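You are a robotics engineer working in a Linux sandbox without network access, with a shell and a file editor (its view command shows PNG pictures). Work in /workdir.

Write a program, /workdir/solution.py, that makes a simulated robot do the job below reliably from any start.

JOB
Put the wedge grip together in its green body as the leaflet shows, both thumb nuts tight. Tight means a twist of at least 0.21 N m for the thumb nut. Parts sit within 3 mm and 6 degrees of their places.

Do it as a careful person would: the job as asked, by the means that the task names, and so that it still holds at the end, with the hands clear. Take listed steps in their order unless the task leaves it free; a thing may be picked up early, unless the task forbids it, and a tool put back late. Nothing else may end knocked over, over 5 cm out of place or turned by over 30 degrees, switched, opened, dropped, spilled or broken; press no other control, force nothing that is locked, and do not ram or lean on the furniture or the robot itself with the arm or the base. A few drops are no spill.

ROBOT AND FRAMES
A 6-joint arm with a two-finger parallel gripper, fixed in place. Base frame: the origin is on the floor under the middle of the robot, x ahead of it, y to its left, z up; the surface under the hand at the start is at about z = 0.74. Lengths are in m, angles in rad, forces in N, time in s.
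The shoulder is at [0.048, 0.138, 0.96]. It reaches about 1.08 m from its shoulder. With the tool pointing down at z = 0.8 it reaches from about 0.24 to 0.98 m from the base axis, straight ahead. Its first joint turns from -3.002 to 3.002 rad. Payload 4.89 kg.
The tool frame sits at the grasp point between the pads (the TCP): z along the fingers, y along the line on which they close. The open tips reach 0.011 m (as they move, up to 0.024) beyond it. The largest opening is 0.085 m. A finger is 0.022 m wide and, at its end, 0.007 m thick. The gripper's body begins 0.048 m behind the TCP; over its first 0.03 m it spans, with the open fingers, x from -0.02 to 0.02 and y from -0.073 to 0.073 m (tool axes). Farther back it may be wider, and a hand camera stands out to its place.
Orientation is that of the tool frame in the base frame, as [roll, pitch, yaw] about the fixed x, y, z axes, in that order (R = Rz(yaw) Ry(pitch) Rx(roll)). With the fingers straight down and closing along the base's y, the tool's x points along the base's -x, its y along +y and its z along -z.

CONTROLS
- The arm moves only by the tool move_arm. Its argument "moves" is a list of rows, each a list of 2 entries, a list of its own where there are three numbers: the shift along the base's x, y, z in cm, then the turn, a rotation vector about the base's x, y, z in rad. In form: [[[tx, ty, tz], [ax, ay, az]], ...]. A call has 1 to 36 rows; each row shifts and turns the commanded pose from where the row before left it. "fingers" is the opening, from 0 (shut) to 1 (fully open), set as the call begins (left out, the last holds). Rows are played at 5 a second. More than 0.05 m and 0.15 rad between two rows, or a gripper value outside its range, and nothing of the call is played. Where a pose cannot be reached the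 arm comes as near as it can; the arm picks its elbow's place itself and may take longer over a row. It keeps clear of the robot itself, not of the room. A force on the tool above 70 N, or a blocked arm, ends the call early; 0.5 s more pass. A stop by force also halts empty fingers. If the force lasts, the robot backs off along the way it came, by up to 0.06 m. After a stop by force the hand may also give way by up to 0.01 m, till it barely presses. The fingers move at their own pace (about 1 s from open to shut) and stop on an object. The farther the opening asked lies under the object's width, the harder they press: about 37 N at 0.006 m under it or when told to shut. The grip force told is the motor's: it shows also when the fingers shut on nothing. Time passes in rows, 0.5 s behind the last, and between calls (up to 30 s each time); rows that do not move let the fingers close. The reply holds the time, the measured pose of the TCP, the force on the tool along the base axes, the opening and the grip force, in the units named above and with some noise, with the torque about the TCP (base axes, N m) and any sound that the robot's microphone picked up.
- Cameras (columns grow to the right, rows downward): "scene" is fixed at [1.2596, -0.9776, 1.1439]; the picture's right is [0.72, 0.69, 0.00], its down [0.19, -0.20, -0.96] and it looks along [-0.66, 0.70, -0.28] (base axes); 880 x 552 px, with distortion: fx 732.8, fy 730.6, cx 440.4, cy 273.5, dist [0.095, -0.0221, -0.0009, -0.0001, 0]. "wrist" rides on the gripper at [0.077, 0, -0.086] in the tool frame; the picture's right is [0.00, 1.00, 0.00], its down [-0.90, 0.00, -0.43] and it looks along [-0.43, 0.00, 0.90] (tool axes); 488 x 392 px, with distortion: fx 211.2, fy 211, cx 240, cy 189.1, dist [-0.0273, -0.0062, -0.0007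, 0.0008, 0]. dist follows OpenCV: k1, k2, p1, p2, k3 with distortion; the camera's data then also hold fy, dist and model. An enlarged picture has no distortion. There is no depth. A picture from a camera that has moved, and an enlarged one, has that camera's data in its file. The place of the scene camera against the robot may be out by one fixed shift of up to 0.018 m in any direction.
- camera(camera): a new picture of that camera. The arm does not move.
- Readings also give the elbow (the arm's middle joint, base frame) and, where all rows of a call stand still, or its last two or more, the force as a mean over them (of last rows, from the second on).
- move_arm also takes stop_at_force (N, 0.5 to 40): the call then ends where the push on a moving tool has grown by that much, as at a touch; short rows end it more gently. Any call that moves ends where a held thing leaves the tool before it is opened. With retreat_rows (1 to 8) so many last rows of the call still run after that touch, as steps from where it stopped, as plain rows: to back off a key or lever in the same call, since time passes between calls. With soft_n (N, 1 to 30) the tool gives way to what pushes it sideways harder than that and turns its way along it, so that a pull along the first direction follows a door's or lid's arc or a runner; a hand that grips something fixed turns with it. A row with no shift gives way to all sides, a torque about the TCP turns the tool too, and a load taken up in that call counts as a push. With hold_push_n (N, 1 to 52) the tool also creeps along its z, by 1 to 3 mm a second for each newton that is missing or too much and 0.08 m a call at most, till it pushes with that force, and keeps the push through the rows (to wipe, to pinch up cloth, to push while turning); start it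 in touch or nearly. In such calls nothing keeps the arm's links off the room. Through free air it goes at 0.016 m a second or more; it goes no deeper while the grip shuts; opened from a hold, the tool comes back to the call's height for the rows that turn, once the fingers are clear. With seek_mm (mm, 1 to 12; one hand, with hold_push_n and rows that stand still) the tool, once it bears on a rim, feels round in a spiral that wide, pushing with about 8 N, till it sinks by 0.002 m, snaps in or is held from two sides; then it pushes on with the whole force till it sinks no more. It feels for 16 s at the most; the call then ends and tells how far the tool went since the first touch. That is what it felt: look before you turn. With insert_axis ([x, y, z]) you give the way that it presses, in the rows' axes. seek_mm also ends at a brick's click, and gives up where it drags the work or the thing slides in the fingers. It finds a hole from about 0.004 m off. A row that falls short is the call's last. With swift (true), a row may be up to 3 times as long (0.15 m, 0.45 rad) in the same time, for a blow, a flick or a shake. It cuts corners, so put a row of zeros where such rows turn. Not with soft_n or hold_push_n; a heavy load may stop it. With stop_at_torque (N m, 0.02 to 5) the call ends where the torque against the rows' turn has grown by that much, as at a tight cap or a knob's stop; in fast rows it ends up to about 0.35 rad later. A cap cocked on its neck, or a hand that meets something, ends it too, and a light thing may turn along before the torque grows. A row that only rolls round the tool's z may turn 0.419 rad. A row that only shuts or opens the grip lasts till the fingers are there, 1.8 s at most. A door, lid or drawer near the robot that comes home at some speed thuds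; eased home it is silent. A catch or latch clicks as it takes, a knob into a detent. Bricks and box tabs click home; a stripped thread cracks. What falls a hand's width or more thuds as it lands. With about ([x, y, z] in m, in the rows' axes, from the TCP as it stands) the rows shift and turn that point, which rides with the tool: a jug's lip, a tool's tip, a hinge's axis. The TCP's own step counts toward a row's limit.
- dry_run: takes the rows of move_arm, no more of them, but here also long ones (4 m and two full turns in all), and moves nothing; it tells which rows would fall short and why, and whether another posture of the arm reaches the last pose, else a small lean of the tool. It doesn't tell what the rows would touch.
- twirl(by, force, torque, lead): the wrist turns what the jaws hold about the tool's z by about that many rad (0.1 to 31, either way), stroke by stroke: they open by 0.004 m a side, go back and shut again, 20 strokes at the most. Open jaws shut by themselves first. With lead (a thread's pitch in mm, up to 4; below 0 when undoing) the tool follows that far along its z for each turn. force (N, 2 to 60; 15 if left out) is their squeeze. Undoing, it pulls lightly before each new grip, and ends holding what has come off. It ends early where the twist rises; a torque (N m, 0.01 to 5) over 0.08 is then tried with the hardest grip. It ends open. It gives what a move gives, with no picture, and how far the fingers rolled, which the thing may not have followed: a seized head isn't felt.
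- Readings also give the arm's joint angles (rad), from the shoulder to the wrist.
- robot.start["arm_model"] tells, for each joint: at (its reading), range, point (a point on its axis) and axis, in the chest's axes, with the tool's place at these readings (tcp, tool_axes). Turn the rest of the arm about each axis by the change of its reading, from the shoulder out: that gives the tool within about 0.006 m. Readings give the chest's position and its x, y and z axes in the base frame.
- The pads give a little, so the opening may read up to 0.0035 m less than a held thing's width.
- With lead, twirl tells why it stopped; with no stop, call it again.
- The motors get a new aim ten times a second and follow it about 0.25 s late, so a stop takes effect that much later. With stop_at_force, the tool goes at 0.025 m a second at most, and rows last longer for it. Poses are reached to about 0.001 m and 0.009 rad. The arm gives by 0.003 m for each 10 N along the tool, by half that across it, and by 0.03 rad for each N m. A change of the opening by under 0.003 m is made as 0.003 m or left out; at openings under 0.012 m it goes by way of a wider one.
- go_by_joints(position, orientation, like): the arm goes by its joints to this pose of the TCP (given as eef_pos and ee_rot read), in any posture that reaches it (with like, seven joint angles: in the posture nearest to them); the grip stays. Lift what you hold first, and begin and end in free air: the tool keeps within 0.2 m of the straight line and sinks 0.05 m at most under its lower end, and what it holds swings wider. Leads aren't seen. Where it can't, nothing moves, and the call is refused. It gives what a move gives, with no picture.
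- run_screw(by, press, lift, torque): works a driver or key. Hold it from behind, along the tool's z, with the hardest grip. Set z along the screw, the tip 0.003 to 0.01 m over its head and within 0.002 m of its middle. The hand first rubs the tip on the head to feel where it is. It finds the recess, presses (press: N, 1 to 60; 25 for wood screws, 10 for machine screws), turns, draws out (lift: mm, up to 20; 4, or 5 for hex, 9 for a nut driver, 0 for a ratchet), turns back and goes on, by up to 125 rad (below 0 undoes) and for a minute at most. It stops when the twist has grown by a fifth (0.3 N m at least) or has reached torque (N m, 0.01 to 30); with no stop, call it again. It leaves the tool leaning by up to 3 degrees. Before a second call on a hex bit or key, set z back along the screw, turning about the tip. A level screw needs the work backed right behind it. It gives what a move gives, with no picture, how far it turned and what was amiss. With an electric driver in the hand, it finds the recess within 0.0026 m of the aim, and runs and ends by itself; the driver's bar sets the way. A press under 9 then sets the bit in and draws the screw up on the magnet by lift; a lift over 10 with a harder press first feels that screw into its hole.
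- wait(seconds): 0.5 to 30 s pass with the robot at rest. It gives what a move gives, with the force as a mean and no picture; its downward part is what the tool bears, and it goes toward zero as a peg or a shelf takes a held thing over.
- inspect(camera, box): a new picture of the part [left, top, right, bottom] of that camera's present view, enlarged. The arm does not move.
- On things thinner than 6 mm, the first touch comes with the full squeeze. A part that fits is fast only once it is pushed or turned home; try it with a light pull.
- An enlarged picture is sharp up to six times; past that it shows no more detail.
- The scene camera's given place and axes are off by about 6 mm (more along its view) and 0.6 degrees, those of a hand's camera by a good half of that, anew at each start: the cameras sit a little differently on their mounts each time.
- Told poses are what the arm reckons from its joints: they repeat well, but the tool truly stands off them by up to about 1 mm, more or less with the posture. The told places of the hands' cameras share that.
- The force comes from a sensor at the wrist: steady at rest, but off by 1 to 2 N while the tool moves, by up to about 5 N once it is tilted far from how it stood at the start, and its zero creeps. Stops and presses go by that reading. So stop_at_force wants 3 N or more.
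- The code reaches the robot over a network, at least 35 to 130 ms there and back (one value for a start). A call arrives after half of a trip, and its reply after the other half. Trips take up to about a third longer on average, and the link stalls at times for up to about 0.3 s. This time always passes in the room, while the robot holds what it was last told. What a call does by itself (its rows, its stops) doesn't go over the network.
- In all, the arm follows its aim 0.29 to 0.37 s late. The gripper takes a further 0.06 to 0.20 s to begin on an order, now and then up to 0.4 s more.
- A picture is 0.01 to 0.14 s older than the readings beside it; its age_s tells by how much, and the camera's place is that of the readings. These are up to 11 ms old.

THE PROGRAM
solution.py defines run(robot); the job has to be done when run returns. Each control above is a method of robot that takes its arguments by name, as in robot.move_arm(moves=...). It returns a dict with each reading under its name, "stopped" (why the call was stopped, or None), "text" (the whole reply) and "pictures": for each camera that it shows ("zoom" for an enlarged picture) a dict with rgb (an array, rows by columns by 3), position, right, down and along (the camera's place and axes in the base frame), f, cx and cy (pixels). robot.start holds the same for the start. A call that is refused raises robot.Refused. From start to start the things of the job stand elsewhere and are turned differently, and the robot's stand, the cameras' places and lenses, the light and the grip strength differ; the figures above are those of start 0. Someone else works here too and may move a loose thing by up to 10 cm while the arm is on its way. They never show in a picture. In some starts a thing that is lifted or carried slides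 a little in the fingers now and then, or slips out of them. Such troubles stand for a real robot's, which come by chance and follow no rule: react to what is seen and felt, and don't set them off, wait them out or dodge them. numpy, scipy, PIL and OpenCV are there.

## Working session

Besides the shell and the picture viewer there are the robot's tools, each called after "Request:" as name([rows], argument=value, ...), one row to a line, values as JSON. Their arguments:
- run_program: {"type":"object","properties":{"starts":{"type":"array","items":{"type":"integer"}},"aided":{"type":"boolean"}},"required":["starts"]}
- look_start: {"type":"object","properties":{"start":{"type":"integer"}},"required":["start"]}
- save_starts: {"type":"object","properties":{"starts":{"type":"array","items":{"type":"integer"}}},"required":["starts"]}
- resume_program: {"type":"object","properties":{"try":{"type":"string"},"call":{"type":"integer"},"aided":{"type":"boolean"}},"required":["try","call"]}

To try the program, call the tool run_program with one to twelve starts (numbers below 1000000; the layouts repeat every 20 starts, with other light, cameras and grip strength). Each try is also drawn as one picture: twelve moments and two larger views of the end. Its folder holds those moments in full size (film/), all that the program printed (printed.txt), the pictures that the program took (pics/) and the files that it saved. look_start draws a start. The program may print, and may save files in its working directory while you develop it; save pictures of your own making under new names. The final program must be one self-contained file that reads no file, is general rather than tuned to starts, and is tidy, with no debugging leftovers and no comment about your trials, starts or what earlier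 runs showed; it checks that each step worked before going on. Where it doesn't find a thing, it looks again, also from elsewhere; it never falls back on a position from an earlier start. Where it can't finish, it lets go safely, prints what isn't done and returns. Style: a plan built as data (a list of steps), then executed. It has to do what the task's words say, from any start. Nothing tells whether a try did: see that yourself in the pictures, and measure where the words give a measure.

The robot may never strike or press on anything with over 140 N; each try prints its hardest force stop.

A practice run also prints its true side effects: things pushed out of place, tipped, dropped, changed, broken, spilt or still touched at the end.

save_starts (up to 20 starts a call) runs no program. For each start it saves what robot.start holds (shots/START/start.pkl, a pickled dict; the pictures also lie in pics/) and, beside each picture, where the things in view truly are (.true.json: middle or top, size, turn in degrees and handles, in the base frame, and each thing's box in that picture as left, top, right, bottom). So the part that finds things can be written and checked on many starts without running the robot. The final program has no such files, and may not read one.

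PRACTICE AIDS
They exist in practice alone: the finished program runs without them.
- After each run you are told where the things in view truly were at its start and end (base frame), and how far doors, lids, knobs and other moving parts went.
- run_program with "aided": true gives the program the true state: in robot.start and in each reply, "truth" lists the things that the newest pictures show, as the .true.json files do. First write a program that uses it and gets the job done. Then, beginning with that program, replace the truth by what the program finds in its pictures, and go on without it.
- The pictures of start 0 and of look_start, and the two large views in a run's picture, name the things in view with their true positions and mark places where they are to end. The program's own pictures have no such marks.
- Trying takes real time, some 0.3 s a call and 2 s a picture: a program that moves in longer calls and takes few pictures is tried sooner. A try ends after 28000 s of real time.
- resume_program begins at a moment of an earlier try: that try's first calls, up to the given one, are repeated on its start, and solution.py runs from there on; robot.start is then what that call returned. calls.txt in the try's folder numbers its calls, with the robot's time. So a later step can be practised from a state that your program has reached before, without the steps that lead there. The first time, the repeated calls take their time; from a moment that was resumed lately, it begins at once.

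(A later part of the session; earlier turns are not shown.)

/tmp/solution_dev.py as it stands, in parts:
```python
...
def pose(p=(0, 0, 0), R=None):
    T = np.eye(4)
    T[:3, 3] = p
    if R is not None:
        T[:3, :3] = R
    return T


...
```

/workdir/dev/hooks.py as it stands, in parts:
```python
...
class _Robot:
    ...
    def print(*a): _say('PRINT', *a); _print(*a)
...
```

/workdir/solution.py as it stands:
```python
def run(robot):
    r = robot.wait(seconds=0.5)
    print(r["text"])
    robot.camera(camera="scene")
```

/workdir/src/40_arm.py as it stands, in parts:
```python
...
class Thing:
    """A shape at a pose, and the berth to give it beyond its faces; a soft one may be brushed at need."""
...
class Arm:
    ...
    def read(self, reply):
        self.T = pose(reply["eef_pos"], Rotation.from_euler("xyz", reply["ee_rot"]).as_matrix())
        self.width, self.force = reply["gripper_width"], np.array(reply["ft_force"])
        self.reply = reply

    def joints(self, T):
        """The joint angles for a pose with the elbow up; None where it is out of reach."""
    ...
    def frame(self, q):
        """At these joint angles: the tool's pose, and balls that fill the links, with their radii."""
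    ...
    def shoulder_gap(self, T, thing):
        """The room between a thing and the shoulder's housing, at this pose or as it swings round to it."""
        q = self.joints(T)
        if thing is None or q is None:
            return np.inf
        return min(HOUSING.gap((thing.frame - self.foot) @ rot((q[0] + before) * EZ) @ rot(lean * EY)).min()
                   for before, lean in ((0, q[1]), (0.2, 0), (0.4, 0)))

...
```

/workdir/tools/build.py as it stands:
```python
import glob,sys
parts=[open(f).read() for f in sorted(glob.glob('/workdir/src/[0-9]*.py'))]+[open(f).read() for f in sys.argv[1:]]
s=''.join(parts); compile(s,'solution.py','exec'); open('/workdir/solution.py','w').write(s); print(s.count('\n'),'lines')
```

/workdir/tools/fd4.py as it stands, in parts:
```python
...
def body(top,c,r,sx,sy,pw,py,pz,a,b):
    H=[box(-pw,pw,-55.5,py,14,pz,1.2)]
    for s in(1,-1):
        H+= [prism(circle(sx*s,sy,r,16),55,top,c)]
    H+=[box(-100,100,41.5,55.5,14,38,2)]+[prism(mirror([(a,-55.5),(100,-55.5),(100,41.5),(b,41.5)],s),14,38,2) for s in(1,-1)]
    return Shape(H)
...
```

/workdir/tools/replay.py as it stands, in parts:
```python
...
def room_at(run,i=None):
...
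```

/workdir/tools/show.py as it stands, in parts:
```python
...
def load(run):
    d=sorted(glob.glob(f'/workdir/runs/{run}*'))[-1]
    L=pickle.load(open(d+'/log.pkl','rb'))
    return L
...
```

```bash
cd /workdir; cat src/70_job.py src/80_plan.py
```

```text
# ---------------------------------------------------------------- doing the work

Step = collections.namedtuple("Step", "name kind seat lead torque")
PITCH, GOES = 1.25, 16


class Fitter:
    """Takes the parts one by one and puts them in their seats."""

    def __init__(self, robot):
        self.robot, self.arm = robot, Arm(robot)
        self.eyes = Eyes(robot, self.arm)
        self.room = Room(self.arm, self.eyes)
        self.planner = Planner(self.arm, self.room)
        self.held = self.grip = self.held_width = None

    def look_round(self):
        self.room.survey(self.room.true_cameras())

    # ------------------------------------------------------------ taking and letting go

    def holding(self):
        return self.held is not None and self.arm.width > max(self.held_width - 0.012, 0.003)

    def check_hold(self):
        if not self.holding():
            raise Trouble(f"the {self.held.kind.name} has left the fingers")

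    def creep(self, T, force):
        """Goes straight to a pose, stopping at a touch; whether it did."""
        return bool(self.arm.follow(self.arm.line(self.arm.aim, T, 0.004), stop_at_force=force))

    def seen_again(self, part, views):
        if not self.room.examine(part, views):
            self.room.forget(part)
            self.room.search(part.kind, part.middle)
            raise Trouble(f"the {part.kind.name} was not where it had been seen")

    def give_up(self, tool, why):
        self.planner.failed.append(tool)
        raise Trouble(why)

    def carry(self, T):
        """Brings the held part to a pose."""
        if not self.room.go(T @ inv(self.grip), self.held, self.grip):
            self.give_up(T @ inv(self.grip), f"there is no clear way for the {self.held.kind.name}")

    def reach_round(self, part, seat, move):
        """Looks at a part from two sides, and brings the open fingers round it; gives the move that was begun."""
        arm, room = self.arm, self.room
        room.stand(part.middle, 0.19, [self.eyes.place("wrist", move.start @ move.grasp.pose @ HOVER)[:3, 3]], but=part)
        views = [room.close_view(part)]
        self.seen_again(part, views)
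        for _ in range(3):
            move = self.planner.again(part, seat, move)
            if move is None:
                raise Trouble(f"there is no room to take the {part.kind.name}")
            tool = move.start @ move.grasp.pose
            if len(views) > 1 and alike(tool @ HOVER, arm.aim, 0.01, 0.15):
                break
            arm.fingers(move.opening)
            if not room.go(tool @ HOVER):
                self.give_up(tool, f"there is no clear way to the {part.kind.name}")
            views.append(room.close_view(part))
            self.seen_again(part, views)
        tool = part.kind.likest(part.T, move.start) @ move.grasp.pose
        arm.fingers(move.opening)
        arm.straight(tool @ HOVER)
        self.creep(tool, 6)
        if distance(arm.T, tool) > 2.5 * MM:
            self.creep(tool @ HOVER, 20)
            self.give_up(tool, f"the fingers did not get round the {part.kind.name}")
        return move

    def take(self, part, move):
        """Grips the part that the fingers are round, and lifts it."""
        arm, tool = self.arm, self.arm.T
        arm.fingers(0)
        self.held, self.held_width = part, arm.width
        self.grip = inv(arm.T) @ part.kind.likest(part.T, move.start)
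        self.grip[1, 3] = inv(move.grasp.pose)[1, 3]
        if not -0.0045 < arm.width - move.grasp.width < 0.0025:
            self.let_go(move.opening)
            self.give_up(tool, f"the fingers shut to {self.held_width:.3f} m on the {part.kind.name}")
        caught = self.creep(shifted(arm.aim, LIFT * EZ), 18)
        self.check_hold()
        if caught:
            self.let_go(move.opening)
            self.give_up(tool, f"the {part.kind.name} does not come up")

    def draw_out(self, part, tool, shift):
        """Lays the shut finger tips on a part that cannot be gripped where it lies, and draws it over the table."""
        arm = self.arm
        arm.fingers(0)
        if not self.room.go(shifted(tool, 0.02 * EZ)):
            raise Trouble(f"there is no clear way to the {part.kind.name}")
        self.creep(shifted(tool, -5 * MM * EZ), 5)
        pressed = shifted(arm.T, -4 * MM * EZ)
        arm.straight(pressed)
        self.creep(shifted(pressed, shift), 15)
        arm.straight(shifted(arm.aim, LIFT * EZ))
        arm.fingers(OPEN)
        self.room.parts.remove(part)
        self.room.search(part.kind, part.middle + shift / 2)

    def let_go(self, opening):
        """Opens the fingers and draws them back from the part."""
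        part, self.held = self.held, None
        part.put(self.arm.T @ self.grip)
        self.arm.fingers(opening)
        self.creep(self.arm.aim @ pose((0, 0, -0.025)), 12)
        self.arm.straight(self.arm.aim @ pose((0, 0, -0.03)))

    # ------------------------------------------------------------ the part in the hand

    def look_at_grip(self):
        """Measures how the held part sits between the fingers; gives the hand camera's view."""
        part, tool = self.held, self.arm.T
        self.check_hold()
        guess, axes = tool @ self.grip, tool[:3, :3]
        room_round = apply(guess, part.shape.corners)
        room_round = np.vstack([room_round + d for d in 0.012 * np.vstack([np.eye(3), -np.eye(3)])])
        views = [self.eyes.take("wrist", room_round)]
        if self.eyes.scene_true and np.linalg.norm(guess[:3, 3] - self.room.body.middle) < 0.25:
            views.append(self.eyes.take("scene", room_round))
        screens = self.room.screens(part)
        swung = [turned(guess, a * axes[:, 1], apply(tool, (0, 0, 0.018))) for a in np.arange(-5, 6) * 0.09]
        slid = grid(0.014, 0.001)[:, [0, 2, 1]] @ axes.T
        found = []
        for T, handicap in [(guess, 0)] + [(T, 0.03) for T in best_guesses(part.shape, views, swung, slid, MM, 3, screens)]:
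            T = fit(part.shape, views, T, narrowing(1.5 * MM), [2 * MM, 0.4 * MM, MM, 0.01, 0.05, part.kind.twist], screens, axes)
            found.append((support(part.shape, views, T, screens) - handicap, T))
        score, T = max(found, key=lambda item: item[0])
        if score > 0.35:
            self.grip = inv(tool) @ T
        part.put(tool @ self.grip)
        return views

    def set_down(self, end, opening):
        """Puts the held part down on the table."""
        self.carry(shifted(end, 0.025 * EZ))
        self.look_at_grip()
        tool = end @ inv(self.grip)
        if self.arm.hand_gap(tool, self.arm.width, self.room.things(self.held)) < 0 or self.arm.joints(tool) is None:
            tool = shifted(self.arm.aim, -0.025 * EZ)
        self.arm.straight(shifted(tool, 0.02 * EZ))
        self.creep(shifted(tool, -0.02 * EZ), 4)
        self.let_go(opening)

    # ------------------------------------------------------------ seating

    def seat_of(self, step):
        """Where a step's part belongs: jaws and pins go by their carrier as it stands."""
        seat = self.room.body.T @ step.seat
        host = self.host_of(step)
        return seat if host is None else host.T @ inv(self.room.body.T @ host.seat) @ seat

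    def host_of(self, step):
        carriers = [p for p in self.room.parts if p.kind is CARRIER and p.seat is not None and p.seat[0, 3] * step.seat[0, 3] > 0]
        return carriers[0] if carriers and step.kind in (JAW, PIN) else None

    def line_up(self, step, end, height):
        """Brings the held part to a height over its seat, by what the cameras show of both; gives the seat."""
        arm, room, part = self.arm, self.room, self.held
        for _ in range(4):
            part.put(arm.T @ self.grip)
            wide = room.reckon_body(room.screens(room.body))
            views = self.look_at_grip()
            host = self.host_of(step)
            if host is not None:
                host.put(fit(host.shape, views + wide, host.T, narrowing(MM), level(0.5 * MM, 0.01, 0.2 * MM), room.screens(host)))
            end = part.kind.likest(self.seat_of(step), end)
            if part.kind in (PIN, NUT):
                end = end @ pose(R=rot(rotvec(end[:3, :3].T @ part.T[:3, :3])[2] * EZ))
            tool = shifted(end, min(part.kind.rides, 1.5 * MM) * EZ) @ inv(self.grip)
            if arm.hand_gap(tool, arm.width, room.things(part)) < -1.2 * MM or tool[2, 2] > -0.96 or arm.joints(tool) is None:
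                raise Trouble(f"the {part.kind.name} has shifted too far in the fingers")
            above = shifted(end, height * EZ)
            arm.straight(above @ inv(self.grip))
            if alike(above, part.T, 1.2 * MM, 0.025):
                break
        return end

    def height_over(self, end):
        return (self.arm.T @ self.grip)[2, 3] - end[2, 3]

    def insert(self, step, move):
        """Lowers the held part into its seat, giving way where it catches."""
        arm = self.arm
        end = step.kind.likest(self.seat_of(step), move.end)
        self.carry(shifted(end, (step.lead + 14) * MM * EZ))
        for attempt in range(4):
            end = self.line_up(step, end, (step.lead + 3) * MM)
            start = arm.aim
            for force in (8, 14):
                self.creep(shifted(arm.aim, -(self.height_over(end) + 2 * MM) * EZ), force)
                if force > 8 and attempt and self.holding() and not self.home(step, end):
                    arm.follow([], rest=4, hold_push_n=10, seek_mm=3)
                    arm.aim = arm.T
                self.check_hold()
                if self.home(step, end):
                    return end
            self.creep(shifted(arm.aim, (start[2, 3] - arm.aim[2, 3]) * EZ), 25)
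        raise Trouble(f"the {step.kind.name} does not go into its seat")

    def home(self, step, end):
        return self.height_over(end) < 1.3 * MM + step.kind.rides

    def check_seat(self, step, part):
        """Looks whether a part that was let go sits in its place; if it seems not to, also from other sides."""
        room, eyes, thought = self.room, [], part.T
        for look in range(3):
            if look:
                room.stand(part.middle, 0.2, eyes, but=part)
                room.reckon_body(room.screens(room.body))
            views, screens = [room.close_view(part)], room.screens(part)
            eyes.append(views[0].eye)
            if self.eyes.scene_true:
                views.append(self.eyes.take("scene", block(pose(part.middle), [0.04] * 3)))
            T = fit(part.shape, views, thought, narrowing(2 * MM), loose(2 * MM, 0.03), screens)
            seat = part.kind.likest(room.body.T @ step.seat, T)
            lean = np.arccos(min(abs(T[2, 2]), 1)) if part.kind in (PIN, NUT) else angle_between(T, seat)
            off = np.linalg.norm(apply(T, part.shape.middle) - apply(seat, part.shape.middle))
            part.put(T)
            if support(part.shape, views, T, screens, 0.4 * MM) > 0.45 and off < 2.5 * MM and lean < 0.08:
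                part.put(pose((*T[:2, 3], seat[2, 3]), rot(rotvec(T[:3, :3] @ seat[:3, :3].T) * EZ) @ seat[:3, :3]))
                part.seat = inv(room.body.T) @ seat
                return
        raise Trouble(f"the {part.kind.name} does not sit in its place")

    def twirl(self, turns, **options):
        """Turns a nut along its thread, as far as one call goes; tells why it was stopped, if it was."""
        self.arm.read(self.robot.twirl(by=float(np.clip(2 * np.pi * turns, -31, 31)), lead=PITCH * np.sign(turns), **options))
        self.arm.aim = self.arm.T
        return self.arm.reply["stopped"]

    def screw_down(self, end, torque):
        """Turns the nut down its stud; whether the twist has told that it is tight."""
        stopped = next(filter(None, (self.twirl(5, torque=torque) for _ in range(6))), "")
        self.grip = inv(self.arm.T) @ end
        return "twist" in stopped

    def unscrew(self, part, rise):
        """Turns the nut that the fingers are round back to the start of its thread, and draws back from it."""
        free = self.arm.T[2, 3] + rise
        for _ in range(6):
            if self.arm.T[2, 3] > free or self.twirl(-(free - self.arm.T[2, 3]) / MM / PITCH - 0.2):
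                break
        part.put(shifted(part.T, rise * EZ))
        self.creep(self.arm.aim @ HOVER, 12)

    def spare_parts(self, step):
        """The parts to choose from for a step: one that lies on the body, else those that are the right way up, else any."""
        room = self.room
        for searches in itertools.count():
            spare = [p for p in room.parts if p.kind is step.kind and p.seat is None]
            if spare:
                break
            if searches == 3:
                raise Impasse(f"no {step.kind.name} is to be found")
            room.search(step.kind, room.lost.get(step.kind, room.body.middle))
        in_the_way = [p for p in spare if room.body.gap(p.frame) < 0.015]
        right_way = [p for p in spare if max(p.T[2, :3] @ S @ step.seat[2, :3] for S in p.kind.same) > -0.7]
        return in_the_way or right_way or spare

    def next_move(self, step):
        """The part to take for a step, and the move; first draws a part out where no good grip gets at it."""
        for _ in range(5):
            seat, spare = self.seat_of(step), self.spare_parts(step)
            move, part = min(((self.planner.choose(part, seat), part) for part in spare), key=lambda item: effort(*item))
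            if move is not None and move.grasp.cost < WEAK:
                return part, move
            if self.room.confirm(part):
                drag = self.planner.drag(part)
                if drag:
                    self.draw_out(part, *drag)
                elif move := self.planner.choose(part, seat):
                    return part, move
                else:
                    self.room.forget(part)
        raise Trouble(f"there is no room to take a {step.kind.name}")

    def fit_part(self, step):
        """One go at a step: as many regrasps as the part needs, then into its seat."""
        for _ in range(5):
            seat = self.seat_of(step)
            for part in self.spare_parts(step):
                if not step.torque and alike(part.kind.likest(part.T, seat), seat, 1.5 * MM, 0.05):
                    return self.check_seat(step, part)
            part, move = self.next_move(step)
            move = self.reach_round(part, seat, move)
            if step.torque and distance(part.T, seat) < part.kind.rides - 2.5 * MM:
                self.unscrew(part, part.kind.rides - distance(part.T, seat))
                continue
            self.take(part, move)
            if not move.seats:
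                self.set_down(move.end, move.release)
                continue
            end = self.insert(step, move)
            tight = not step.torque or self.screw_down(end, step.torque)
            self.let_go(max(move.release, self.arm.width))
            if not tight:
                raise Trouble(f"the {part.kind.name} did not come tight")
            return self.check_seat(step, part)
        raise Trouble(f"the {step.kind.name} could not be brought into the right grip")

    def recover(self):
        """After a trouble: puts down what is held, or looks for what has fallen."""
        arm, part = self.arm, self.held
        arm.follow([], rest=3)
        if self.holding():
            self.creep(shifted(arm.aim, 0.02 * EZ), 18)
            flat = part.kind.levelled((arm.T @ self.grip)[:3, :3])
            self.set_down(part.kind.resting(flat, self.planner.free_spot(part)), arm.width + 0.014)
        else:
            self.held = None
            self.room.parts.remove(part)
            self.creep(shifted(arm.aim, LIFT * EZ), 10)
            arm.fingers(OPEN)
            self.room.search(part.kind, arm.T[:3, 3])

    def do(self, step):
        """Does a step, with further goes after a trouble; whether it is done."""
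        self.room.due = step
        for _ in range(GOES):
            try:
                if self.held is not None:
                    self.recover()
                self.fit_part(step)
                return True
            except (Trouble, ValueError, self.robot.Refused) as trouble:
                print(f"{step.name}: {trouble}")
        return False

    def stand_clear(self):
        """Lowers what is still held till it rests and lets go of it, then lifts the hand away."""
        if self.holding():
            self.creep(shifted(self.arm.aim, (self.arm.table - self.arm.aim[2, 3]) * EZ), 4)
            self.let_go(self.arm.width + 0.01)
        self.creep(shifted(self.arm.aim, 0.08 * EZ), 12)


# ---------------------------------------------------------------- the plan

def pair(kind, x, z, lead, torque=None, mirror=EZ):
    """The steps for the right and the left one of a pair."""
    return [Step(f"{side} {kind.name}", kind, pose(np.array([sign * x, AXIS_Y, z]) * MM, R), lead, torque)
            for side, sign, R in (("right", 1, np.eye(3)), ("left", -1, rot(np.pi * mirror)))]


# Each step: the part, its seat in the body's frame, from how many mm over the seat it may touch,
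# and the twist in N m to which it is screwed down.
PLAN = [
    Step(PUSHER.name, PUSHER, pose(np.array([0, 30.5, FLOOR + 17]) * MM), 24, None),
    *pair(CARRIER, PIN_X, FLOOR + 17, 34, mirror=EY),
    *pair(JAW, 15.8, SLIDE + 19.5, 30),
    *pair(PIN, PIN_X, FLOOR + 25, 34),
    *pair(PLATE, PIN_X, BOSS + 2.5, 18),
    *pair(NUT, STUD_X, BOSS + 15.5, 13, torque=0.3),
]


def run(robot):
    fitter, left = Fitter(robot), list(PLAN)
    try:
        fitter.look_round()
        while left and fitter.do(left[0]):
            left.pop(0)
    except (Trouble, Impasse, ValueError, robot.Refused) as trouble:
        print(f"stopped: {trouble}")
    fitter.stand_clear()
    print("not done: " + ", ".join(step.name for step in left) if left else "the wedge grip is together")
```

View /workdir/runs/031_start3/pics/547_scene.png

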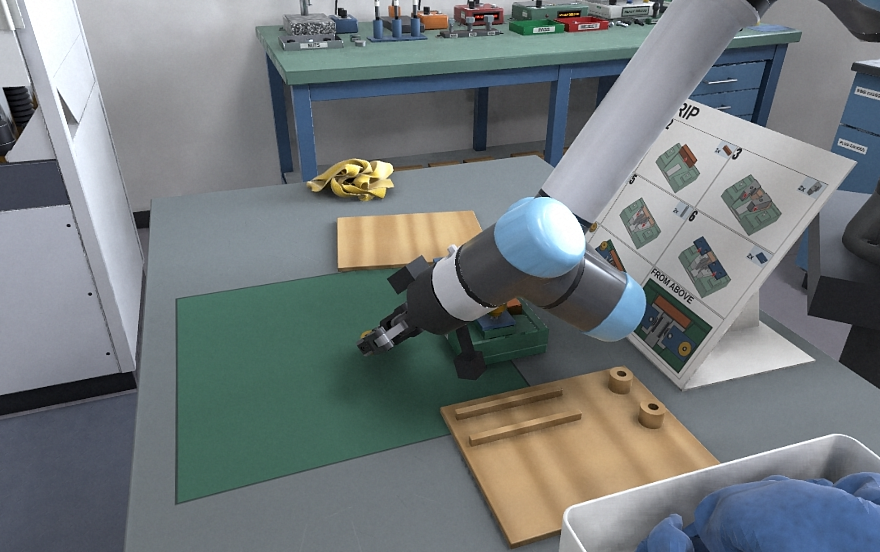

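```bash
cd /workdir; ls runs/031_start3/film; cat runs/031_start3/printed.txt | head -30; cat dev/hooks.py; cat tools/replay.py
```

```text
00_0s.png
01_28s.png
02_94s.png
03_120s.png
04_155s.png
05_222s.png
06_279s.png
07_402s.png
08_509s.png
09_633s.png
10_891s.png
11_913s.png
time: 913.2
eef_pos: [0.6365, 0.4917, 0.7804]
ee_rot: [3.123, 0.817, 2.995]
ft_force: [-2.1, 1.0, 0.2]
mean force: [-1.95, 0.91, 0.07]
wrist_torque: [0.02, -0.12, -0.08]
gripper_width: 0.0276
grip_force: 32.9
joint angles: [0.7, 0.929, 0.0, 1.63, 3.189, 2.133, 0.649]
elbow: [0.3161, 0.225, 1.2139]
chest position: [0.0, -0.0001, 0.9598]
chest axes: [[1.0, 0.0, 0.0], [0.0, 1.0, 0.0], [0.0, 0.0, 1.0]]
hardest press of base, trunk or arm so far: 78 N
stops so far: 1


# ======================= development hooks
import pickle as _pickle, time as _time, traceback as _tb
_LOG = []
_TXT = []
def _say(*a):
    _TXT.append(' '.join(str(x) for x in a))
def _v(x, k=1000, n=1): return str(np.round(np.asarray(x) * k, n).tolist())
def _pp(T): return _v(T[:3, 3]) + _v(np.degrees(Rotation.from_matrix(T[:3, :3]).as_euler('xyz')), 1)
class _Robot:
    def __init__(s, r): s.r, s.start, s.Refused, s.n, s.truth = r, r.start, r.Refused, 0, {}
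    def __getattr__(s, name):
        def call(**k):
            s.n += 1
            o = getattr(s.r, name)(**k)
            if name in ('move_arm', 'twirl', 'wait'):
                _say(f'    #{s.n} {name}', len(k.get('moves', [])), {a: (round(b, 3) if isinstance(b, float) else b) for a, b in k.items() if a != 'moves'} or '', 't', o['time'], _v(o['eef_pos']), 'F', o['ft_force'], 'w', o['gripper_width'], o['grip_force'], o['stopped'] or '',
                     *[l for l in o['text'].split('\n') if (name == 'twirl' or 'seek_mm' in k) and not l.startswith(('time','eef','ee_','ft_','grip','joint','elbow','chest','mean','wrist','stopped')) or 'sound' in l or 'heard' in l])
            else:
                pic = list(o['pictures'].values())[0]
                s.pic = pic
                if o.get('truth'): s.truth = o['truth']
            return o
        return call
_take = Eyes.take
def _take2(self, camera, points=None):
    v = _take(self, camera, points)
    v.id = len(_LOG)
    pic = dict(self.robot.pic); pic['rgb'] = cv2.imencode('.jpg', pic['rgb'], [1, 97, cv2.IMWRITE_JPEG_SAMPLING_FACTOR, cv2.IMWRITE_JPEG_SAMPLING_FACTOR_444])[1]
    _LOG.append(dict(tag=f'#{self.robot.n}', cam=camera, pic=pic, T=self.arm.T, w=self.arm.width, mount=self.mounts[camera].copy(), truth=self.robot.truth))
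    return v
Eyes.take = _take2
_F = []
def _note(views, part, screens=None):
    for v in views:
        _LOG[v.id].setdefault('fits', []).append((part.kind.name, part.T.copy()))
        _LOG[v.id]['mount'] = v.mount.copy()
        _LOG[v.id]['room'] = _snap()
def _snap():
    r = _F[0].room
    return dict(body=r.body.T, leaflet=r.leaflet and r.leaflet.T, boards={k: b.T for k, b in r.boards.items()}, clutter={k: b.T for k, b in r.clutter.items()},
                parts=[(p.kind.name, p.T, p.seat) for p in r.parts], grey=r.grey, table=r.arm.table)
def _err(part):
    tr = [t for t in (_F[0].robot.truth or []) if t['name'] == part.kind.name]
    if not tr: return ''
    t = min(tr, key=lambda t: np.linalg.norm(part.middle - t['centre']))
    return 'err' + _v(part.middle - t['centre']) + f" yaw {t['yaw']} tilt {t['tilt']}"
def _wrap(cls, name, after=None):
    f = getattr(cls, name)
    def g(self, *a, **k):
        t = _time.process_time()
        try:
            r = f(self, *a, **k)
        except Trouble as e:
            _say(f'  {name} TROUBLE {e}'); raise
        _say(f'  {name} [{_time.process_time() - t:.1f}s #{_F[0].robot.n}]', after(self, r, *a, **k) if after else '')
        return r
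    setattr(cls, name, g)
def _mv(m): return 'None' if m is None else f"cost {m.cost:.2f} seats {m.seats} w {m.grasp.width*1e3:.0f} open {m.opening*1e3:.0f} rel {m.release*1e3:.0f} pick {_pp(m.start @ m.grasp.pose)} end {_pp(m.end @ m.grasp.pose)}"
def _ex(self, r, part, views):
    _note(views, part); sc = self.screens(part)
    return f"{r} {part.kind.name} {_pp(part.T)} views {[v.id for v in views]} {[round(float(self.judge(part.kind, [v], part.T, sc)), 2) for v in views]} {_err(part)}"
def _gr(self, views):
    _note(views, self.held); sc = self.room.screens(self.held)
    return f"grip {_pp(self.grip)} views {[v.id for v in views]} {[round(float(support(self.held.shape, [v], self.held.T, sc)), 2) for v in views]} {_err(self.held)}"
def _sv(self, r, *a, **k):
    _LOG[-1]['room'] = _snap()
    return f"pics {len(_LOG)} body {_pp(self.body.T)} leaf {self.leaflet and _pp(self.leaflet.T)} boards {list(self.boards)} clutter {list(self.clutter)} scene {self.eyes.scene_true}" + ''.join(f"\n      {p.kind.name} {_v(p.middle)} up {_v(p.T[2,:3],1,2)}" for p in self.parts if p.seat is None)
_wl = Room.watch_leaflet
def _wl2(self):
    n = len(_LOG); _wl(self)
    if len(_LOG) > n: _say('  leaflet', _pp(self.leaflet.T), round(self.arm.shoulder_gap(self.arm.aim, self.leaflet), 4), [(t['centre'], t['yaw']) for t in _F[0].robot.truth if 'leaflet' in t['name']])
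Room.watch_leaflet = _wl2
_wrap(Room, 'search_on', _sv); _wrap(Fitter, 'draw_out'); _wrap(Room, 'confirm', lambda s, r, p: f'{p.kind.name} {p in s.parts}'); _wrap(Room, 'survey', _sv); _wrap(Room, 'search', _sv); _wrap(Room, 'examine', _ex)
_wrap(Room, 'true_cameras', lambda s, r: _pp(s.eyes.mounts['wrist']))
_wrap(Room, 'reckon_body', lambda s, v, sc: _pp(s.body.T) + f' {support(BODY, v, s.body.T, sc):.2f}')
_wrap(Planner, 'choose', lambda s, r, *a: _mv(r))
_wrap(Fitter, 'unscrew'); _wrap(Fitter, 'reach_round', lambda s, r, *a: _mv(r)); _wrap(Fitter, 'look_at_grip', _gr)
_wrap(Fitter, 'insert', lambda s, r, *a: f'height {s.height_over(r)*1e3:.1f}'); _wrap(Fitter, 'set_down'); _wrap(Fitter, 'recover')
_cs = Fitter.check_seat
def _cs2(self, step, part):
    n = len(_LOG)
    try: return _cs(self, step, part)
    finally:
        for l in _LOG[n:]: l.setdefault('fits', []).append((part.kind.name, part.T.copy())); l['room'] = _snap()
        seat = part.kind.likest(self.room.body.T @ step.seat, part.T)
        _say('  SEAT', step.name, 'off', _v((part.middle - apply(seat, part.shape.middle)) @ self.room.body.T[:3, :3]), 'deg', round(np.degrees(angle_between(seat, part.T)), 1), 'views', list(range(n, len(_LOG))), _err(part))
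Fitter.check_seat = _cs2
_do = Fitter.do
def _do2(self, step):
    _say('STEP', step.name, '#', self.robot.n)
    if STOP_AT and step.name == STOP_AT: return False
    return _do(self, step)
Fitter.do = _do2
_init = Fitter.__init__
def _init2(self, robot):
    _F[:] = [self]; _init(self, robot)
Fitter.__init__ = _init2
_run = run
STOP_AT = None
def run(robot):
    _LOG.clear(); _TXT.clear()
    global print
    _print = __import__('builtins').print
    def print(*a): _say('PRINT', *a); _print(*a)
    try: _run(_Robot(robot))
    except Exception: print(_tb.format_exc()[-1200:])
    finally:
        _pickle.dump(_LOG, open('log.pkl', 'wb')); open('trace.txt', 'w').write('\n'.join(_TXT) + '\n')
# builds a Room from a try's log, for offline work
exec(open('/workdir/tools/show.py').read().split("if __name__")[0])
class FakeRobot:
    def __init__(s,start): s.start=start
def start_of(run):
    d=sorted(glob.glob(f'/workdir/runs/{run}*'))[-1]; n=int(d.split('start')[-1].split('_')[0])%20
    return pickle.load(open(f'/workdir/shots/{n}/start.pkl','rb'))
def room_at(run,i=None):
    L=load(run); st=start_of(run); rb=FakeRobot(st); arm=Arm(rb); eyes=Eyes(rb,arm); room=Room(arm,eyes)
    if i is None: i=next(j for j,l in enumerate(L) if 'room' in l)
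    r=next(m['room'] for m in L[i:] if 'room' in m)
    room.body=Thing(BODY,r['body']); arm.table=r['table']; room.grey=r['grey']
    if r['leaflet'] is not None: room.leaflet=Thing(LEAFLET,r['leaflet'],.001)
    room.boards={k:Thing({-1:JAW_BOARD,1:PIN_BOARD}[k],T,.0005) for k,T in r['boards'].items()}
    if 'tub' in r['clutter']: room.clutter.update(tub=Thing(TUB,r['clutter']['tub'],.005),washing=Thing(WASHING,r['clutter']['tub'],soft=True))
    for n,T,s in r['parts']:
        p=Part(KN[n],T,.002*(s is None)); p.seat=s; room.parts.append(p)
    wm=[l['mount'] for l in L[:i+1] if l['cam']=='wrist'][-1]; eyes.mounts['wrist'][:]=wm
    for l in L[:i+1]:
        if l['cam']=='wrist': l['mount']=wm
    return L,room,i
def crop(v,shape,T,label='',size=260):
    m=apply(T,shape.middle); c=v.project(m); r=max(shape.radius*1.6*v.scale(m),20); k=size/(2*r)
    im=cv2.warpAffine(v.rgb[...,::-1],np.array([[k,0,size/2-k*c[0]],[0,k,size/2-k*c[1]]]),(size,size),flags=cv2.INTER_CUBIC)
    for u in v.trace(shape,T,v.hand)[1][::3]: cv2.circle(im,tuple(np.int32(((u-c)*k+size/2)*16)),8,(0,0,255),-1,cv2.LINE_AA,4)
    cv2.putText(im,label,(3,14),0,0.45,(0,255,255),1); return im
def sheet(ims,cols=5):
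    ims=ims+[ims[0]*0]*(-len(ims)%cols); cv2.imwrite('/tmp/v.png',np.vstack([np.hstack(ims[i:i+cols]) for i in range(0,len(ims),cols)]))
```

View /workdir/runs/031_start3/film.png

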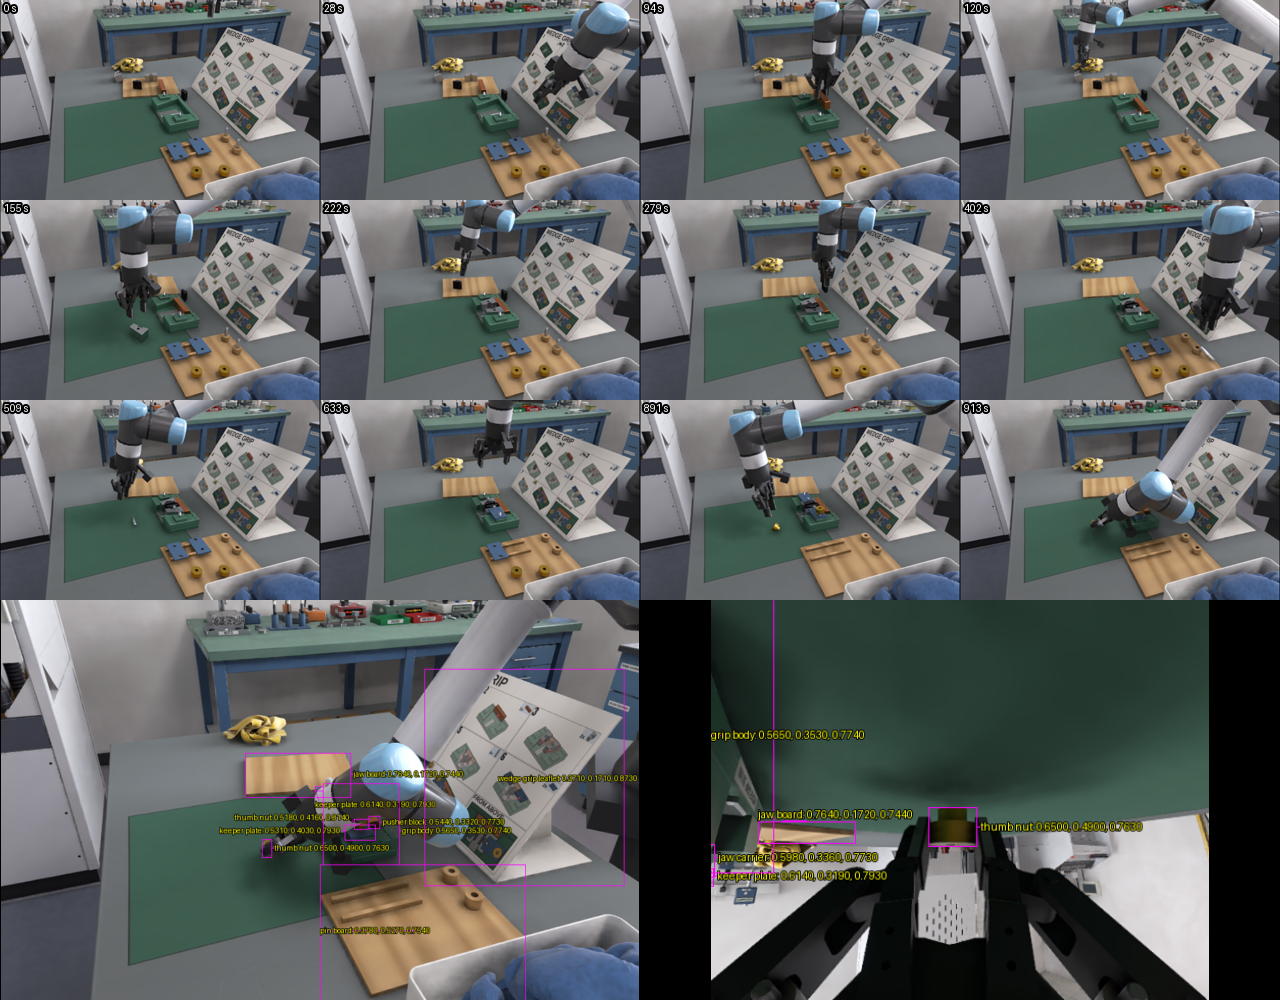

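```bash
cd /workdir; export OMP_NUM_THREADS=1; python tools/build.py; grep -n "blocked" runs/030_start3/trace.txt | head -3 | cut -c1-300; cat > /tmp/a.py <<'E'
exec(open('/workdir/tools/replay.py').read())
import re
L=load('030_start3')
i=next(j for j,l in enumerate(L) if int(l['tag'][1:])>=540)
L,room,i=room_at('030_start3',i)
arm=room.arm
q=np.array([0.7,0.929,1.63,3.189,2.133,0.649])
T,balls,r=arm.frame(q)
print(T[:3,3]); 
idx=np.cumsum([0,30,7,16,7,6,6])
nut=Thing(NUT.shape,pose((.518,.416,.8135)))
for a,b,n in zip(idx,idx[1:],'upper elbow fore w1 w2 w3'.split()):
    print(n,balls[a].round(3),balls[b-1].round(3),r[a],{k:round(t.gap(balls[a:b],r[a:b]),3) for k,t in dict(body=room.body,leaf=room.leaflet,nut=nut).items()})
print(room.body.T[:3,3],[(p.kind.name,p.middle.round(3)) for p in room.parts])
import json
pic=json.load(open('runs/031_start3/pics/547_scene.json')); print(pic)
E
python /tmp/a.py
```

```text
2029 lines
509:    #496 move_arm 11 {'stop_at_force': 4} t 912.1 [636.2, 492.0, 780.6] F [-1.8, 0.8, -0.1] w 0.0276 32.6 stopped in row 9: the arm was blocked (forearm on something outside); the commanded pose is now the measured one
760:    #786 move_arm 3  t 1689.8 [676.0, 500.7, 829.1] F [0.7, -0.3, -0.8] w 0.042 0.1 stopped in row 3: the arm was blocked (upper arm on something outside); the commanded pose is now the measured one
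[0.6362 0.4917 0.7804]
upper [-0.029  0.105  0.96 ] [0.231 0.325 1.214] 0.0505 {'body': np.float64(0.4), 'leaf': np.float64(0.08), 'nut': np.float64(0.296)}
elbow [0.213 0.328 1.205] [0.316 0.225 1.214] 0.081 {'body': np.float64(0.37), 'leaf': np.float64(0.125), 'nut': np.float64(0.3)}
fore [0.316 0.225 1.214] [0.481 0.364 0.887] 0.042 {'body': np.float64(0.055), 'leaf': np.float64(0.115), 'nut': np.float64(0.021)}
w1 [0.481 0.364 0.887] [0.399 0.461 0.887] 0.056 {'body': np.float64(0.04), 'leaf': np.float64(0.115), 'nut': np.float64(0.007)}
w2 [0.399 0.461 0.887] [0.461 0.513 0.946] 0.056 {'body': np.float64(0.081), 'leaf': np.float64(0.123), 'nut': np.float64(0.042)}
w3 [0.446 0.514 0.959] [0.533 0.504 0.877] 0.045 {'body': np.float64(0.052), 'leaf': np.float64(0.232), 'nut': np.float64(0.029)}
[0.5652 0.3533 0.7404] [('thumb nut', array([0.651, 0.494, 0.751])), ('guide pin', array([0.55 , 0.384, 0.781])), ('pusher block', array([0.544, 0.332, 0.773])), ('toothed jaw', array([0.583, 0.35 , 0.78 ])), ('toothed jaw', array([0.563, 0.372, 0.78 ])), ('jaw carrier', array([0.597, 0.336, 0.774])), ('jaw carrier', array([0.548, 0.386, 0.773])), ('guide pin', array([0.595, 0.338, 0.781])), ('keeper plate', array([0.531, 0.402, 0.794])), ('keeper plate', array([0.614, 0.319, 0.794])), ('thumb nut', array([0.315, 0.357, 0.757]))]
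{'position': [0.2822, 1.0639, 1.259], 'right': [-0.9044, -0.4267, 0.0], 'down': [-0.2103, 0.4458, -0.87], 'along': [0.3712, -0.7869, -0.493], 'f': 656.6, 'cx': 440.4, 'cy': 273.5, 'fy': 654.6, 'dist': [0.095, -0.0221, -0.0009, -0.0001, 0], 'model': 'radial', 'age_s': 0.073}
```

```bash
cd /workdir; sed -n 745,775p runs/030_start3/trace.txt | cut -c1-260; grep -n "78[5-7]" runs/030_start3/calls.txt | head -5 | cut -c1-300; grep -l "blocked" runs/*/trace.txt; grep -h "blocked" runs/*/trace.txt | grep -v PRINT| grep -v TROUBLE | sed 's/.*blocked//' | sort | uniq -c
```

```text
    #771 move_arm 5 {'fingers': 0.0} t 1666.2 [651.7, 494.5, 772.3] F [-0.4, -0.3, 0.9] w 0.0276 32.5 
    #772 move_arm 12 {'stop_at_force': 18} t 1669.3 [651.3, 494.0, 811.8] F [-0.4, 0.1, -0.7] w 0.0276 32.4 
    #773 move_arm 10  t 1672.2 [518.0, 416.6, 856.4] F [1.9, 0.4, 3.4] w 0.0276 32.4 
  reckon_body [0.1s #774] [565.4, 353.1, 740.4][-0.0, 0.1, 134.9] 0.78
  look_at_grip [0.3s #776] grip [-2.9, -0.3, 24.6][-179.7, -27.5, 0.6] views [358, 359] [0.46, 0.45] err[0.0, 0.1, -5.2] yaw 161.0 tilt 53
  insert TROUBLE the thumb nut has shifted too far in the fingers
PRINT right thumb nut: the thumb nut has shifted too far in the fingers
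    #777 move_arm 3  t 1674.2 [517.9, 416.6, 856.4] F [1.3, 0.2, 3.6] w 0.0276 32.4 
    #778 move_arm 7 {'stop_at_force': 18} t 1676.4 [517.5, 416.4, 874.3] F [-0.2, -0.3, -0.7] w 0.0276 32.3 
    #779 move_arm 14  t 1680.0 [659.0, 496.7, 798.2] F [0.8, 0.0, -0.7] w 0.0276 32.8 
  look_at_grip [0.3s #781] grip [-3.0, -0.3, 18.7][179.8, -51.0, 2.5] views [360, 361] [0.66, 0.63] err[0.3, 0.1, 1.2] yaw 170.0 tilt 25
    #782 move_arm 2  t 1681.6 [659.3, 496.7, 792.9] F [0.2, -0.9, -0.6] w 0.0276 32.7 
    #783 move_arm 11 {'stop_at_force': 4} t 1683.7 [659.3, 496.8, 771.9] F [0.4, -0.5, 0.5] w 0.0276 32.6 stopped in row 8: the force on the tool changed by as much as was asked; the commanded pose now lies on the row's line, as far along as the tool got
    #784 move_arm 3 {'fingers': 0.488} t 1685.5 [659.3, 496.8, 771.9] F [0.4, -0.6, 0.3] w 0.042 0.1 
    #785 move_arm 8 {'stop_at_force': 12} t 1687.8 [670.7, 500.3, 796.5] F [0.5, -0.7, -0.5] w 0.042 0.0 
    #786 move_arm 3  t 1689.8 [676.0, 500.7, 829.1] F [0.7, -0.3, -0.8] w 0.042 0.1 stopped in row 3: the arm was blocked (upper arm on something outside); the commanded pose is now the measured one
  set_down [0.4s #786] 
  recover [0.4s #786] 
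  choose [1.0s #786] cost 0.05 seats True w 29 open 43 rel 37 pick [645.0, 493.3, 774.2][-167.5, 20.1, -135.0] end [517.7, 415.9, 828.9][-179.9, 0.1, -165.1]
    #787 move_arm 9  t 1693.4 [667.0, 489.4, 833.7] F [0.1, -0.2, 0.3] w 0.042 0.1 
  examine [0.3s #788] True thumb nut [658.5, 496.9, 751.0][0.0, -0.0, 7.7] views [362] [0.92] err[0.5, -0.1, 1.0] yaw 173.0 tilt 0
  choose [0.8s #788] cost 0.01 seats True w 29 open 43 rel 37 pick [658.5, 496.9, 773.1][180.0, 0.0, -142.3] end [517.7, 415.9, 828.9][-179.9, 0.1, -165.1]
    #789 move_arm 3 {'fingers': 0.504} t 1696.0 [667.0, 489.5, 833.7] F [0.3, -0.1, 0.4] w 0.042 0.1 
    #790 move_arm 12  t 1699.2 [658.5, 497.5, 832.7] F [0.2, 0.0, 0.8] w 0.042 0.2 
  examine [0.1s #791] True thumb nut [658.4, 497.2, 751.0][0.0, -0.0, 7.7] views [362, 363] [0.83, 0.91] err[0.4, 0.2, 1.0] yaw 173.0 tilt 0
    #792 move_arm 3 {'fingers': 0.504} t 1700.7 [658.5, 497.5, 832.7] F [0.0, 0.1, 0.7] w 0.042 0.0 
    #793 move_arm 2  t 1701.8 [658.5, 497.5, 832.8] F [0.1, -0.5, 0.1] w 0.042 0.0 
    #794 move_arm 16 {'stop_at_force': 6} t 1705.8 [658.4, 497.4, 773.4] F [-0.3, -0.2, 0.2] w 0.042 0.1 
  reach_round [1.4s #794] cost 0.01 seats True w 29 open 43 rel 37 pick [658.4, 497.2, 773.1][-180.0, 0.0, -142.3] end [517.7, 415.9, 828.9][-179.9, 0.1, -165.1]
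    #795 move_arm 5 {'fingers': 0.0} t 1708.1 [658.4, 497.4, 773.7] F [-0.4, -0.1, 0.7] w 0.03 32.6 
    #796 move_arm 12 {'stop_at_force': 18} t 1711.2 [658.1, 496.9, 812.9] F [-0.5, -0.3, -0.5] w 0.03 32.7 
785:785 1687.8 s move_arm
786:786 1689.8 s move_arm
787:787 1693.4 s move_arm
1785:1785 4263.2 s inspect
1786:1786 4271.4 s move_arm
runs/015_start11/trace.txt
runs/030_start3/trace.txt
      1  (forearm on something outside); the commanded pose is now the measured one
     19  (upper arm on something outside); the commanded pose is now the measured one
```

```bash
cd /workdir; export OMP_NUM_THREADS=1; grep -c "upper arm" runs/030_start3/trace.txt runs/015_start11/trace.txt;  grep "upper arm" runs/030_start3/trace.txt | cut -c1-120; sed -n 735,745p runs/030_start3/trace.txt | cut -c1-260; cat > /tmp/a.py <<'E'
exec(open('/workdir/tools/replay.py').read())
import re
L=load('030_start3')
i=next(j for j,l in enumerate(L) if int(l['tag'][1:])>=780)
L,room,i=room_at('030_start3',i)
arm=room.arm
T=L[i]['T'].copy(); T[:3,3]=[.676,.5007,.8291]
q=arm.joints(T); print(q)
T,balls,r=arm.frame(q)
idx=np.cumsum([0,30,7,16,7,6,6])
for a,b,n in zip(idx,idx[1:],'upper elbow fore w1 w2 w3'.split()):
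    print(n,balls[a].round(3),balls[b-1].round(3),r[a],{k:round(float(t.gap(balls[a:b],r[a:b])),3) for k,t in dict(body=room.body,leaf=room.leaflet).items()})
print(room.leaflet.T[:3,3], room.leaflet.frame.max(0), arm.shoulder_gap(T,room.leaflet))
for j in (20,100,i,len(L)-1): print([(t['name'],t['centre'],t['yaw']) for t in L[j]['truth'] if 'leaf' in t['name'] or 'tub' in t['name']])
E
python /tmp/a.py
```

```text
runs/030_start3/trace.txt:1
runs/015_start11/trace.txt:18
    #786 move_arm 3  t 1689.8 [676.0, 500.7, 829.1] F [0.7, -0.3, -0.8] w 0.042 0.1 stopped in row 3: the arm was blocke
    #764 move_arm 3  t 1648.4 [590.9, 503.0, 808.1] F [-2.0, 0.9, 1.6] w 0.0428 0.0 
  set_down [0.6s #764] 
  choose [0.8s #764] cost 0.01 seats True w 29 open 43 rel 37 pick [650.9, 494.3, 773.9][-179.9, 0.1, -158.0] end [517.6, 416.4, 828.9][-179.9, 0.1, -165.1]
    #765 move_arm 17  t 1653.6 [650.6, 508.0, 831.7] F [-0.3, 0.0, 0.6] w 0.0428 0.0 
  examine [0.0s #766] True thumb nut [651.5, 493.8, 751.0][0.0, 0.0, 179.3] views [355] [0.93] err[-0.5, -0.2, 1.0] yaw -165.0 tilt 0
    #767 move_arm 19  t 1658.4 [651.6, 494.3, 833.6] F [-0.1, -0.3, 0.4] w 0.0428 0.1 
  examine [0.1s #768] True thumb nut [651.6, 494.4, 751.0][-0.0, 0.0, 179.6] views [355, 356] [0.58, 0.92] err[-0.4, 0.4, 1.0] yaw -165.0 tilt 0
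    #769 move_arm 2  t 1659.7 [651.6, 494.3, 833.6] F [-0.2, -0.4, 0.3] w 0.0428 0.2 
    #770 move_arm 17 {'stop_at_force': 6} t 1663.9 [651.7, 494.5, 772.3] F [-0.3, -0.2, 0.7] w 0.0428 0.0 
  reach_round [0.5s #770] cost 0.01 seats True w 29 open 43 rel 37 pick [651.6, 494.4, 773.1][-180.0, 0.0, -150.4] end [517.6, 416.4, 828.9][-179.9, 0.1, -165.1]
    #771 move_arm 5 {'fingers': 0.0} t 1666.2 [651.7, 494.5, 772.3] F [-0.4, -0.3, 0.9] w 0.0276 32.5 
[0.4786 1.2605 0.3121 1.1045 1.4597 0.1898]
upper [-0.004  0.122  0.96 ] [0.356 0.309 1.09 ] 0.0505 {'body': 0.259, 'leaf': -0.015}
elbow [0.337 0.315 1.085] [0.416 0.192 1.09 ] 0.081 {'body': 0.23, 'leaf': 0.05}
fore [0.416 0.192 1.09 ] [0.764 0.373 1.089] 0.042 {'body': 0.237, 'leaf': 0.089}
w1 [0.764 0.373 1.089] [0.705 0.486 1.089] 0.056 {'body': 0.243, 'leaf': 0.397}
w2 [0.705 0.486 1.089] [0.785 0.527 1.044] 0.056 {'body': 0.261, 'leaf': 0.429}
w3 [0.794 0.529 1.061] [0.74  0.516 0.955] 0.045 {'body': 0.209, 'leaf': 0.413}
[0.3703 0.1715 0.7405] [0.5859 0.3891 1.0047] 0.11227311115268601
[('wedge grip leaflet', [0.371, 0.171, 0.873], 134.0)]
[('wedge grip leaflet', [0.371, 0.171, 0.873], 134.0)]
[('wedge grip leaflet', [0.371, 0.171, 0.873], 134.0)]
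[]
```

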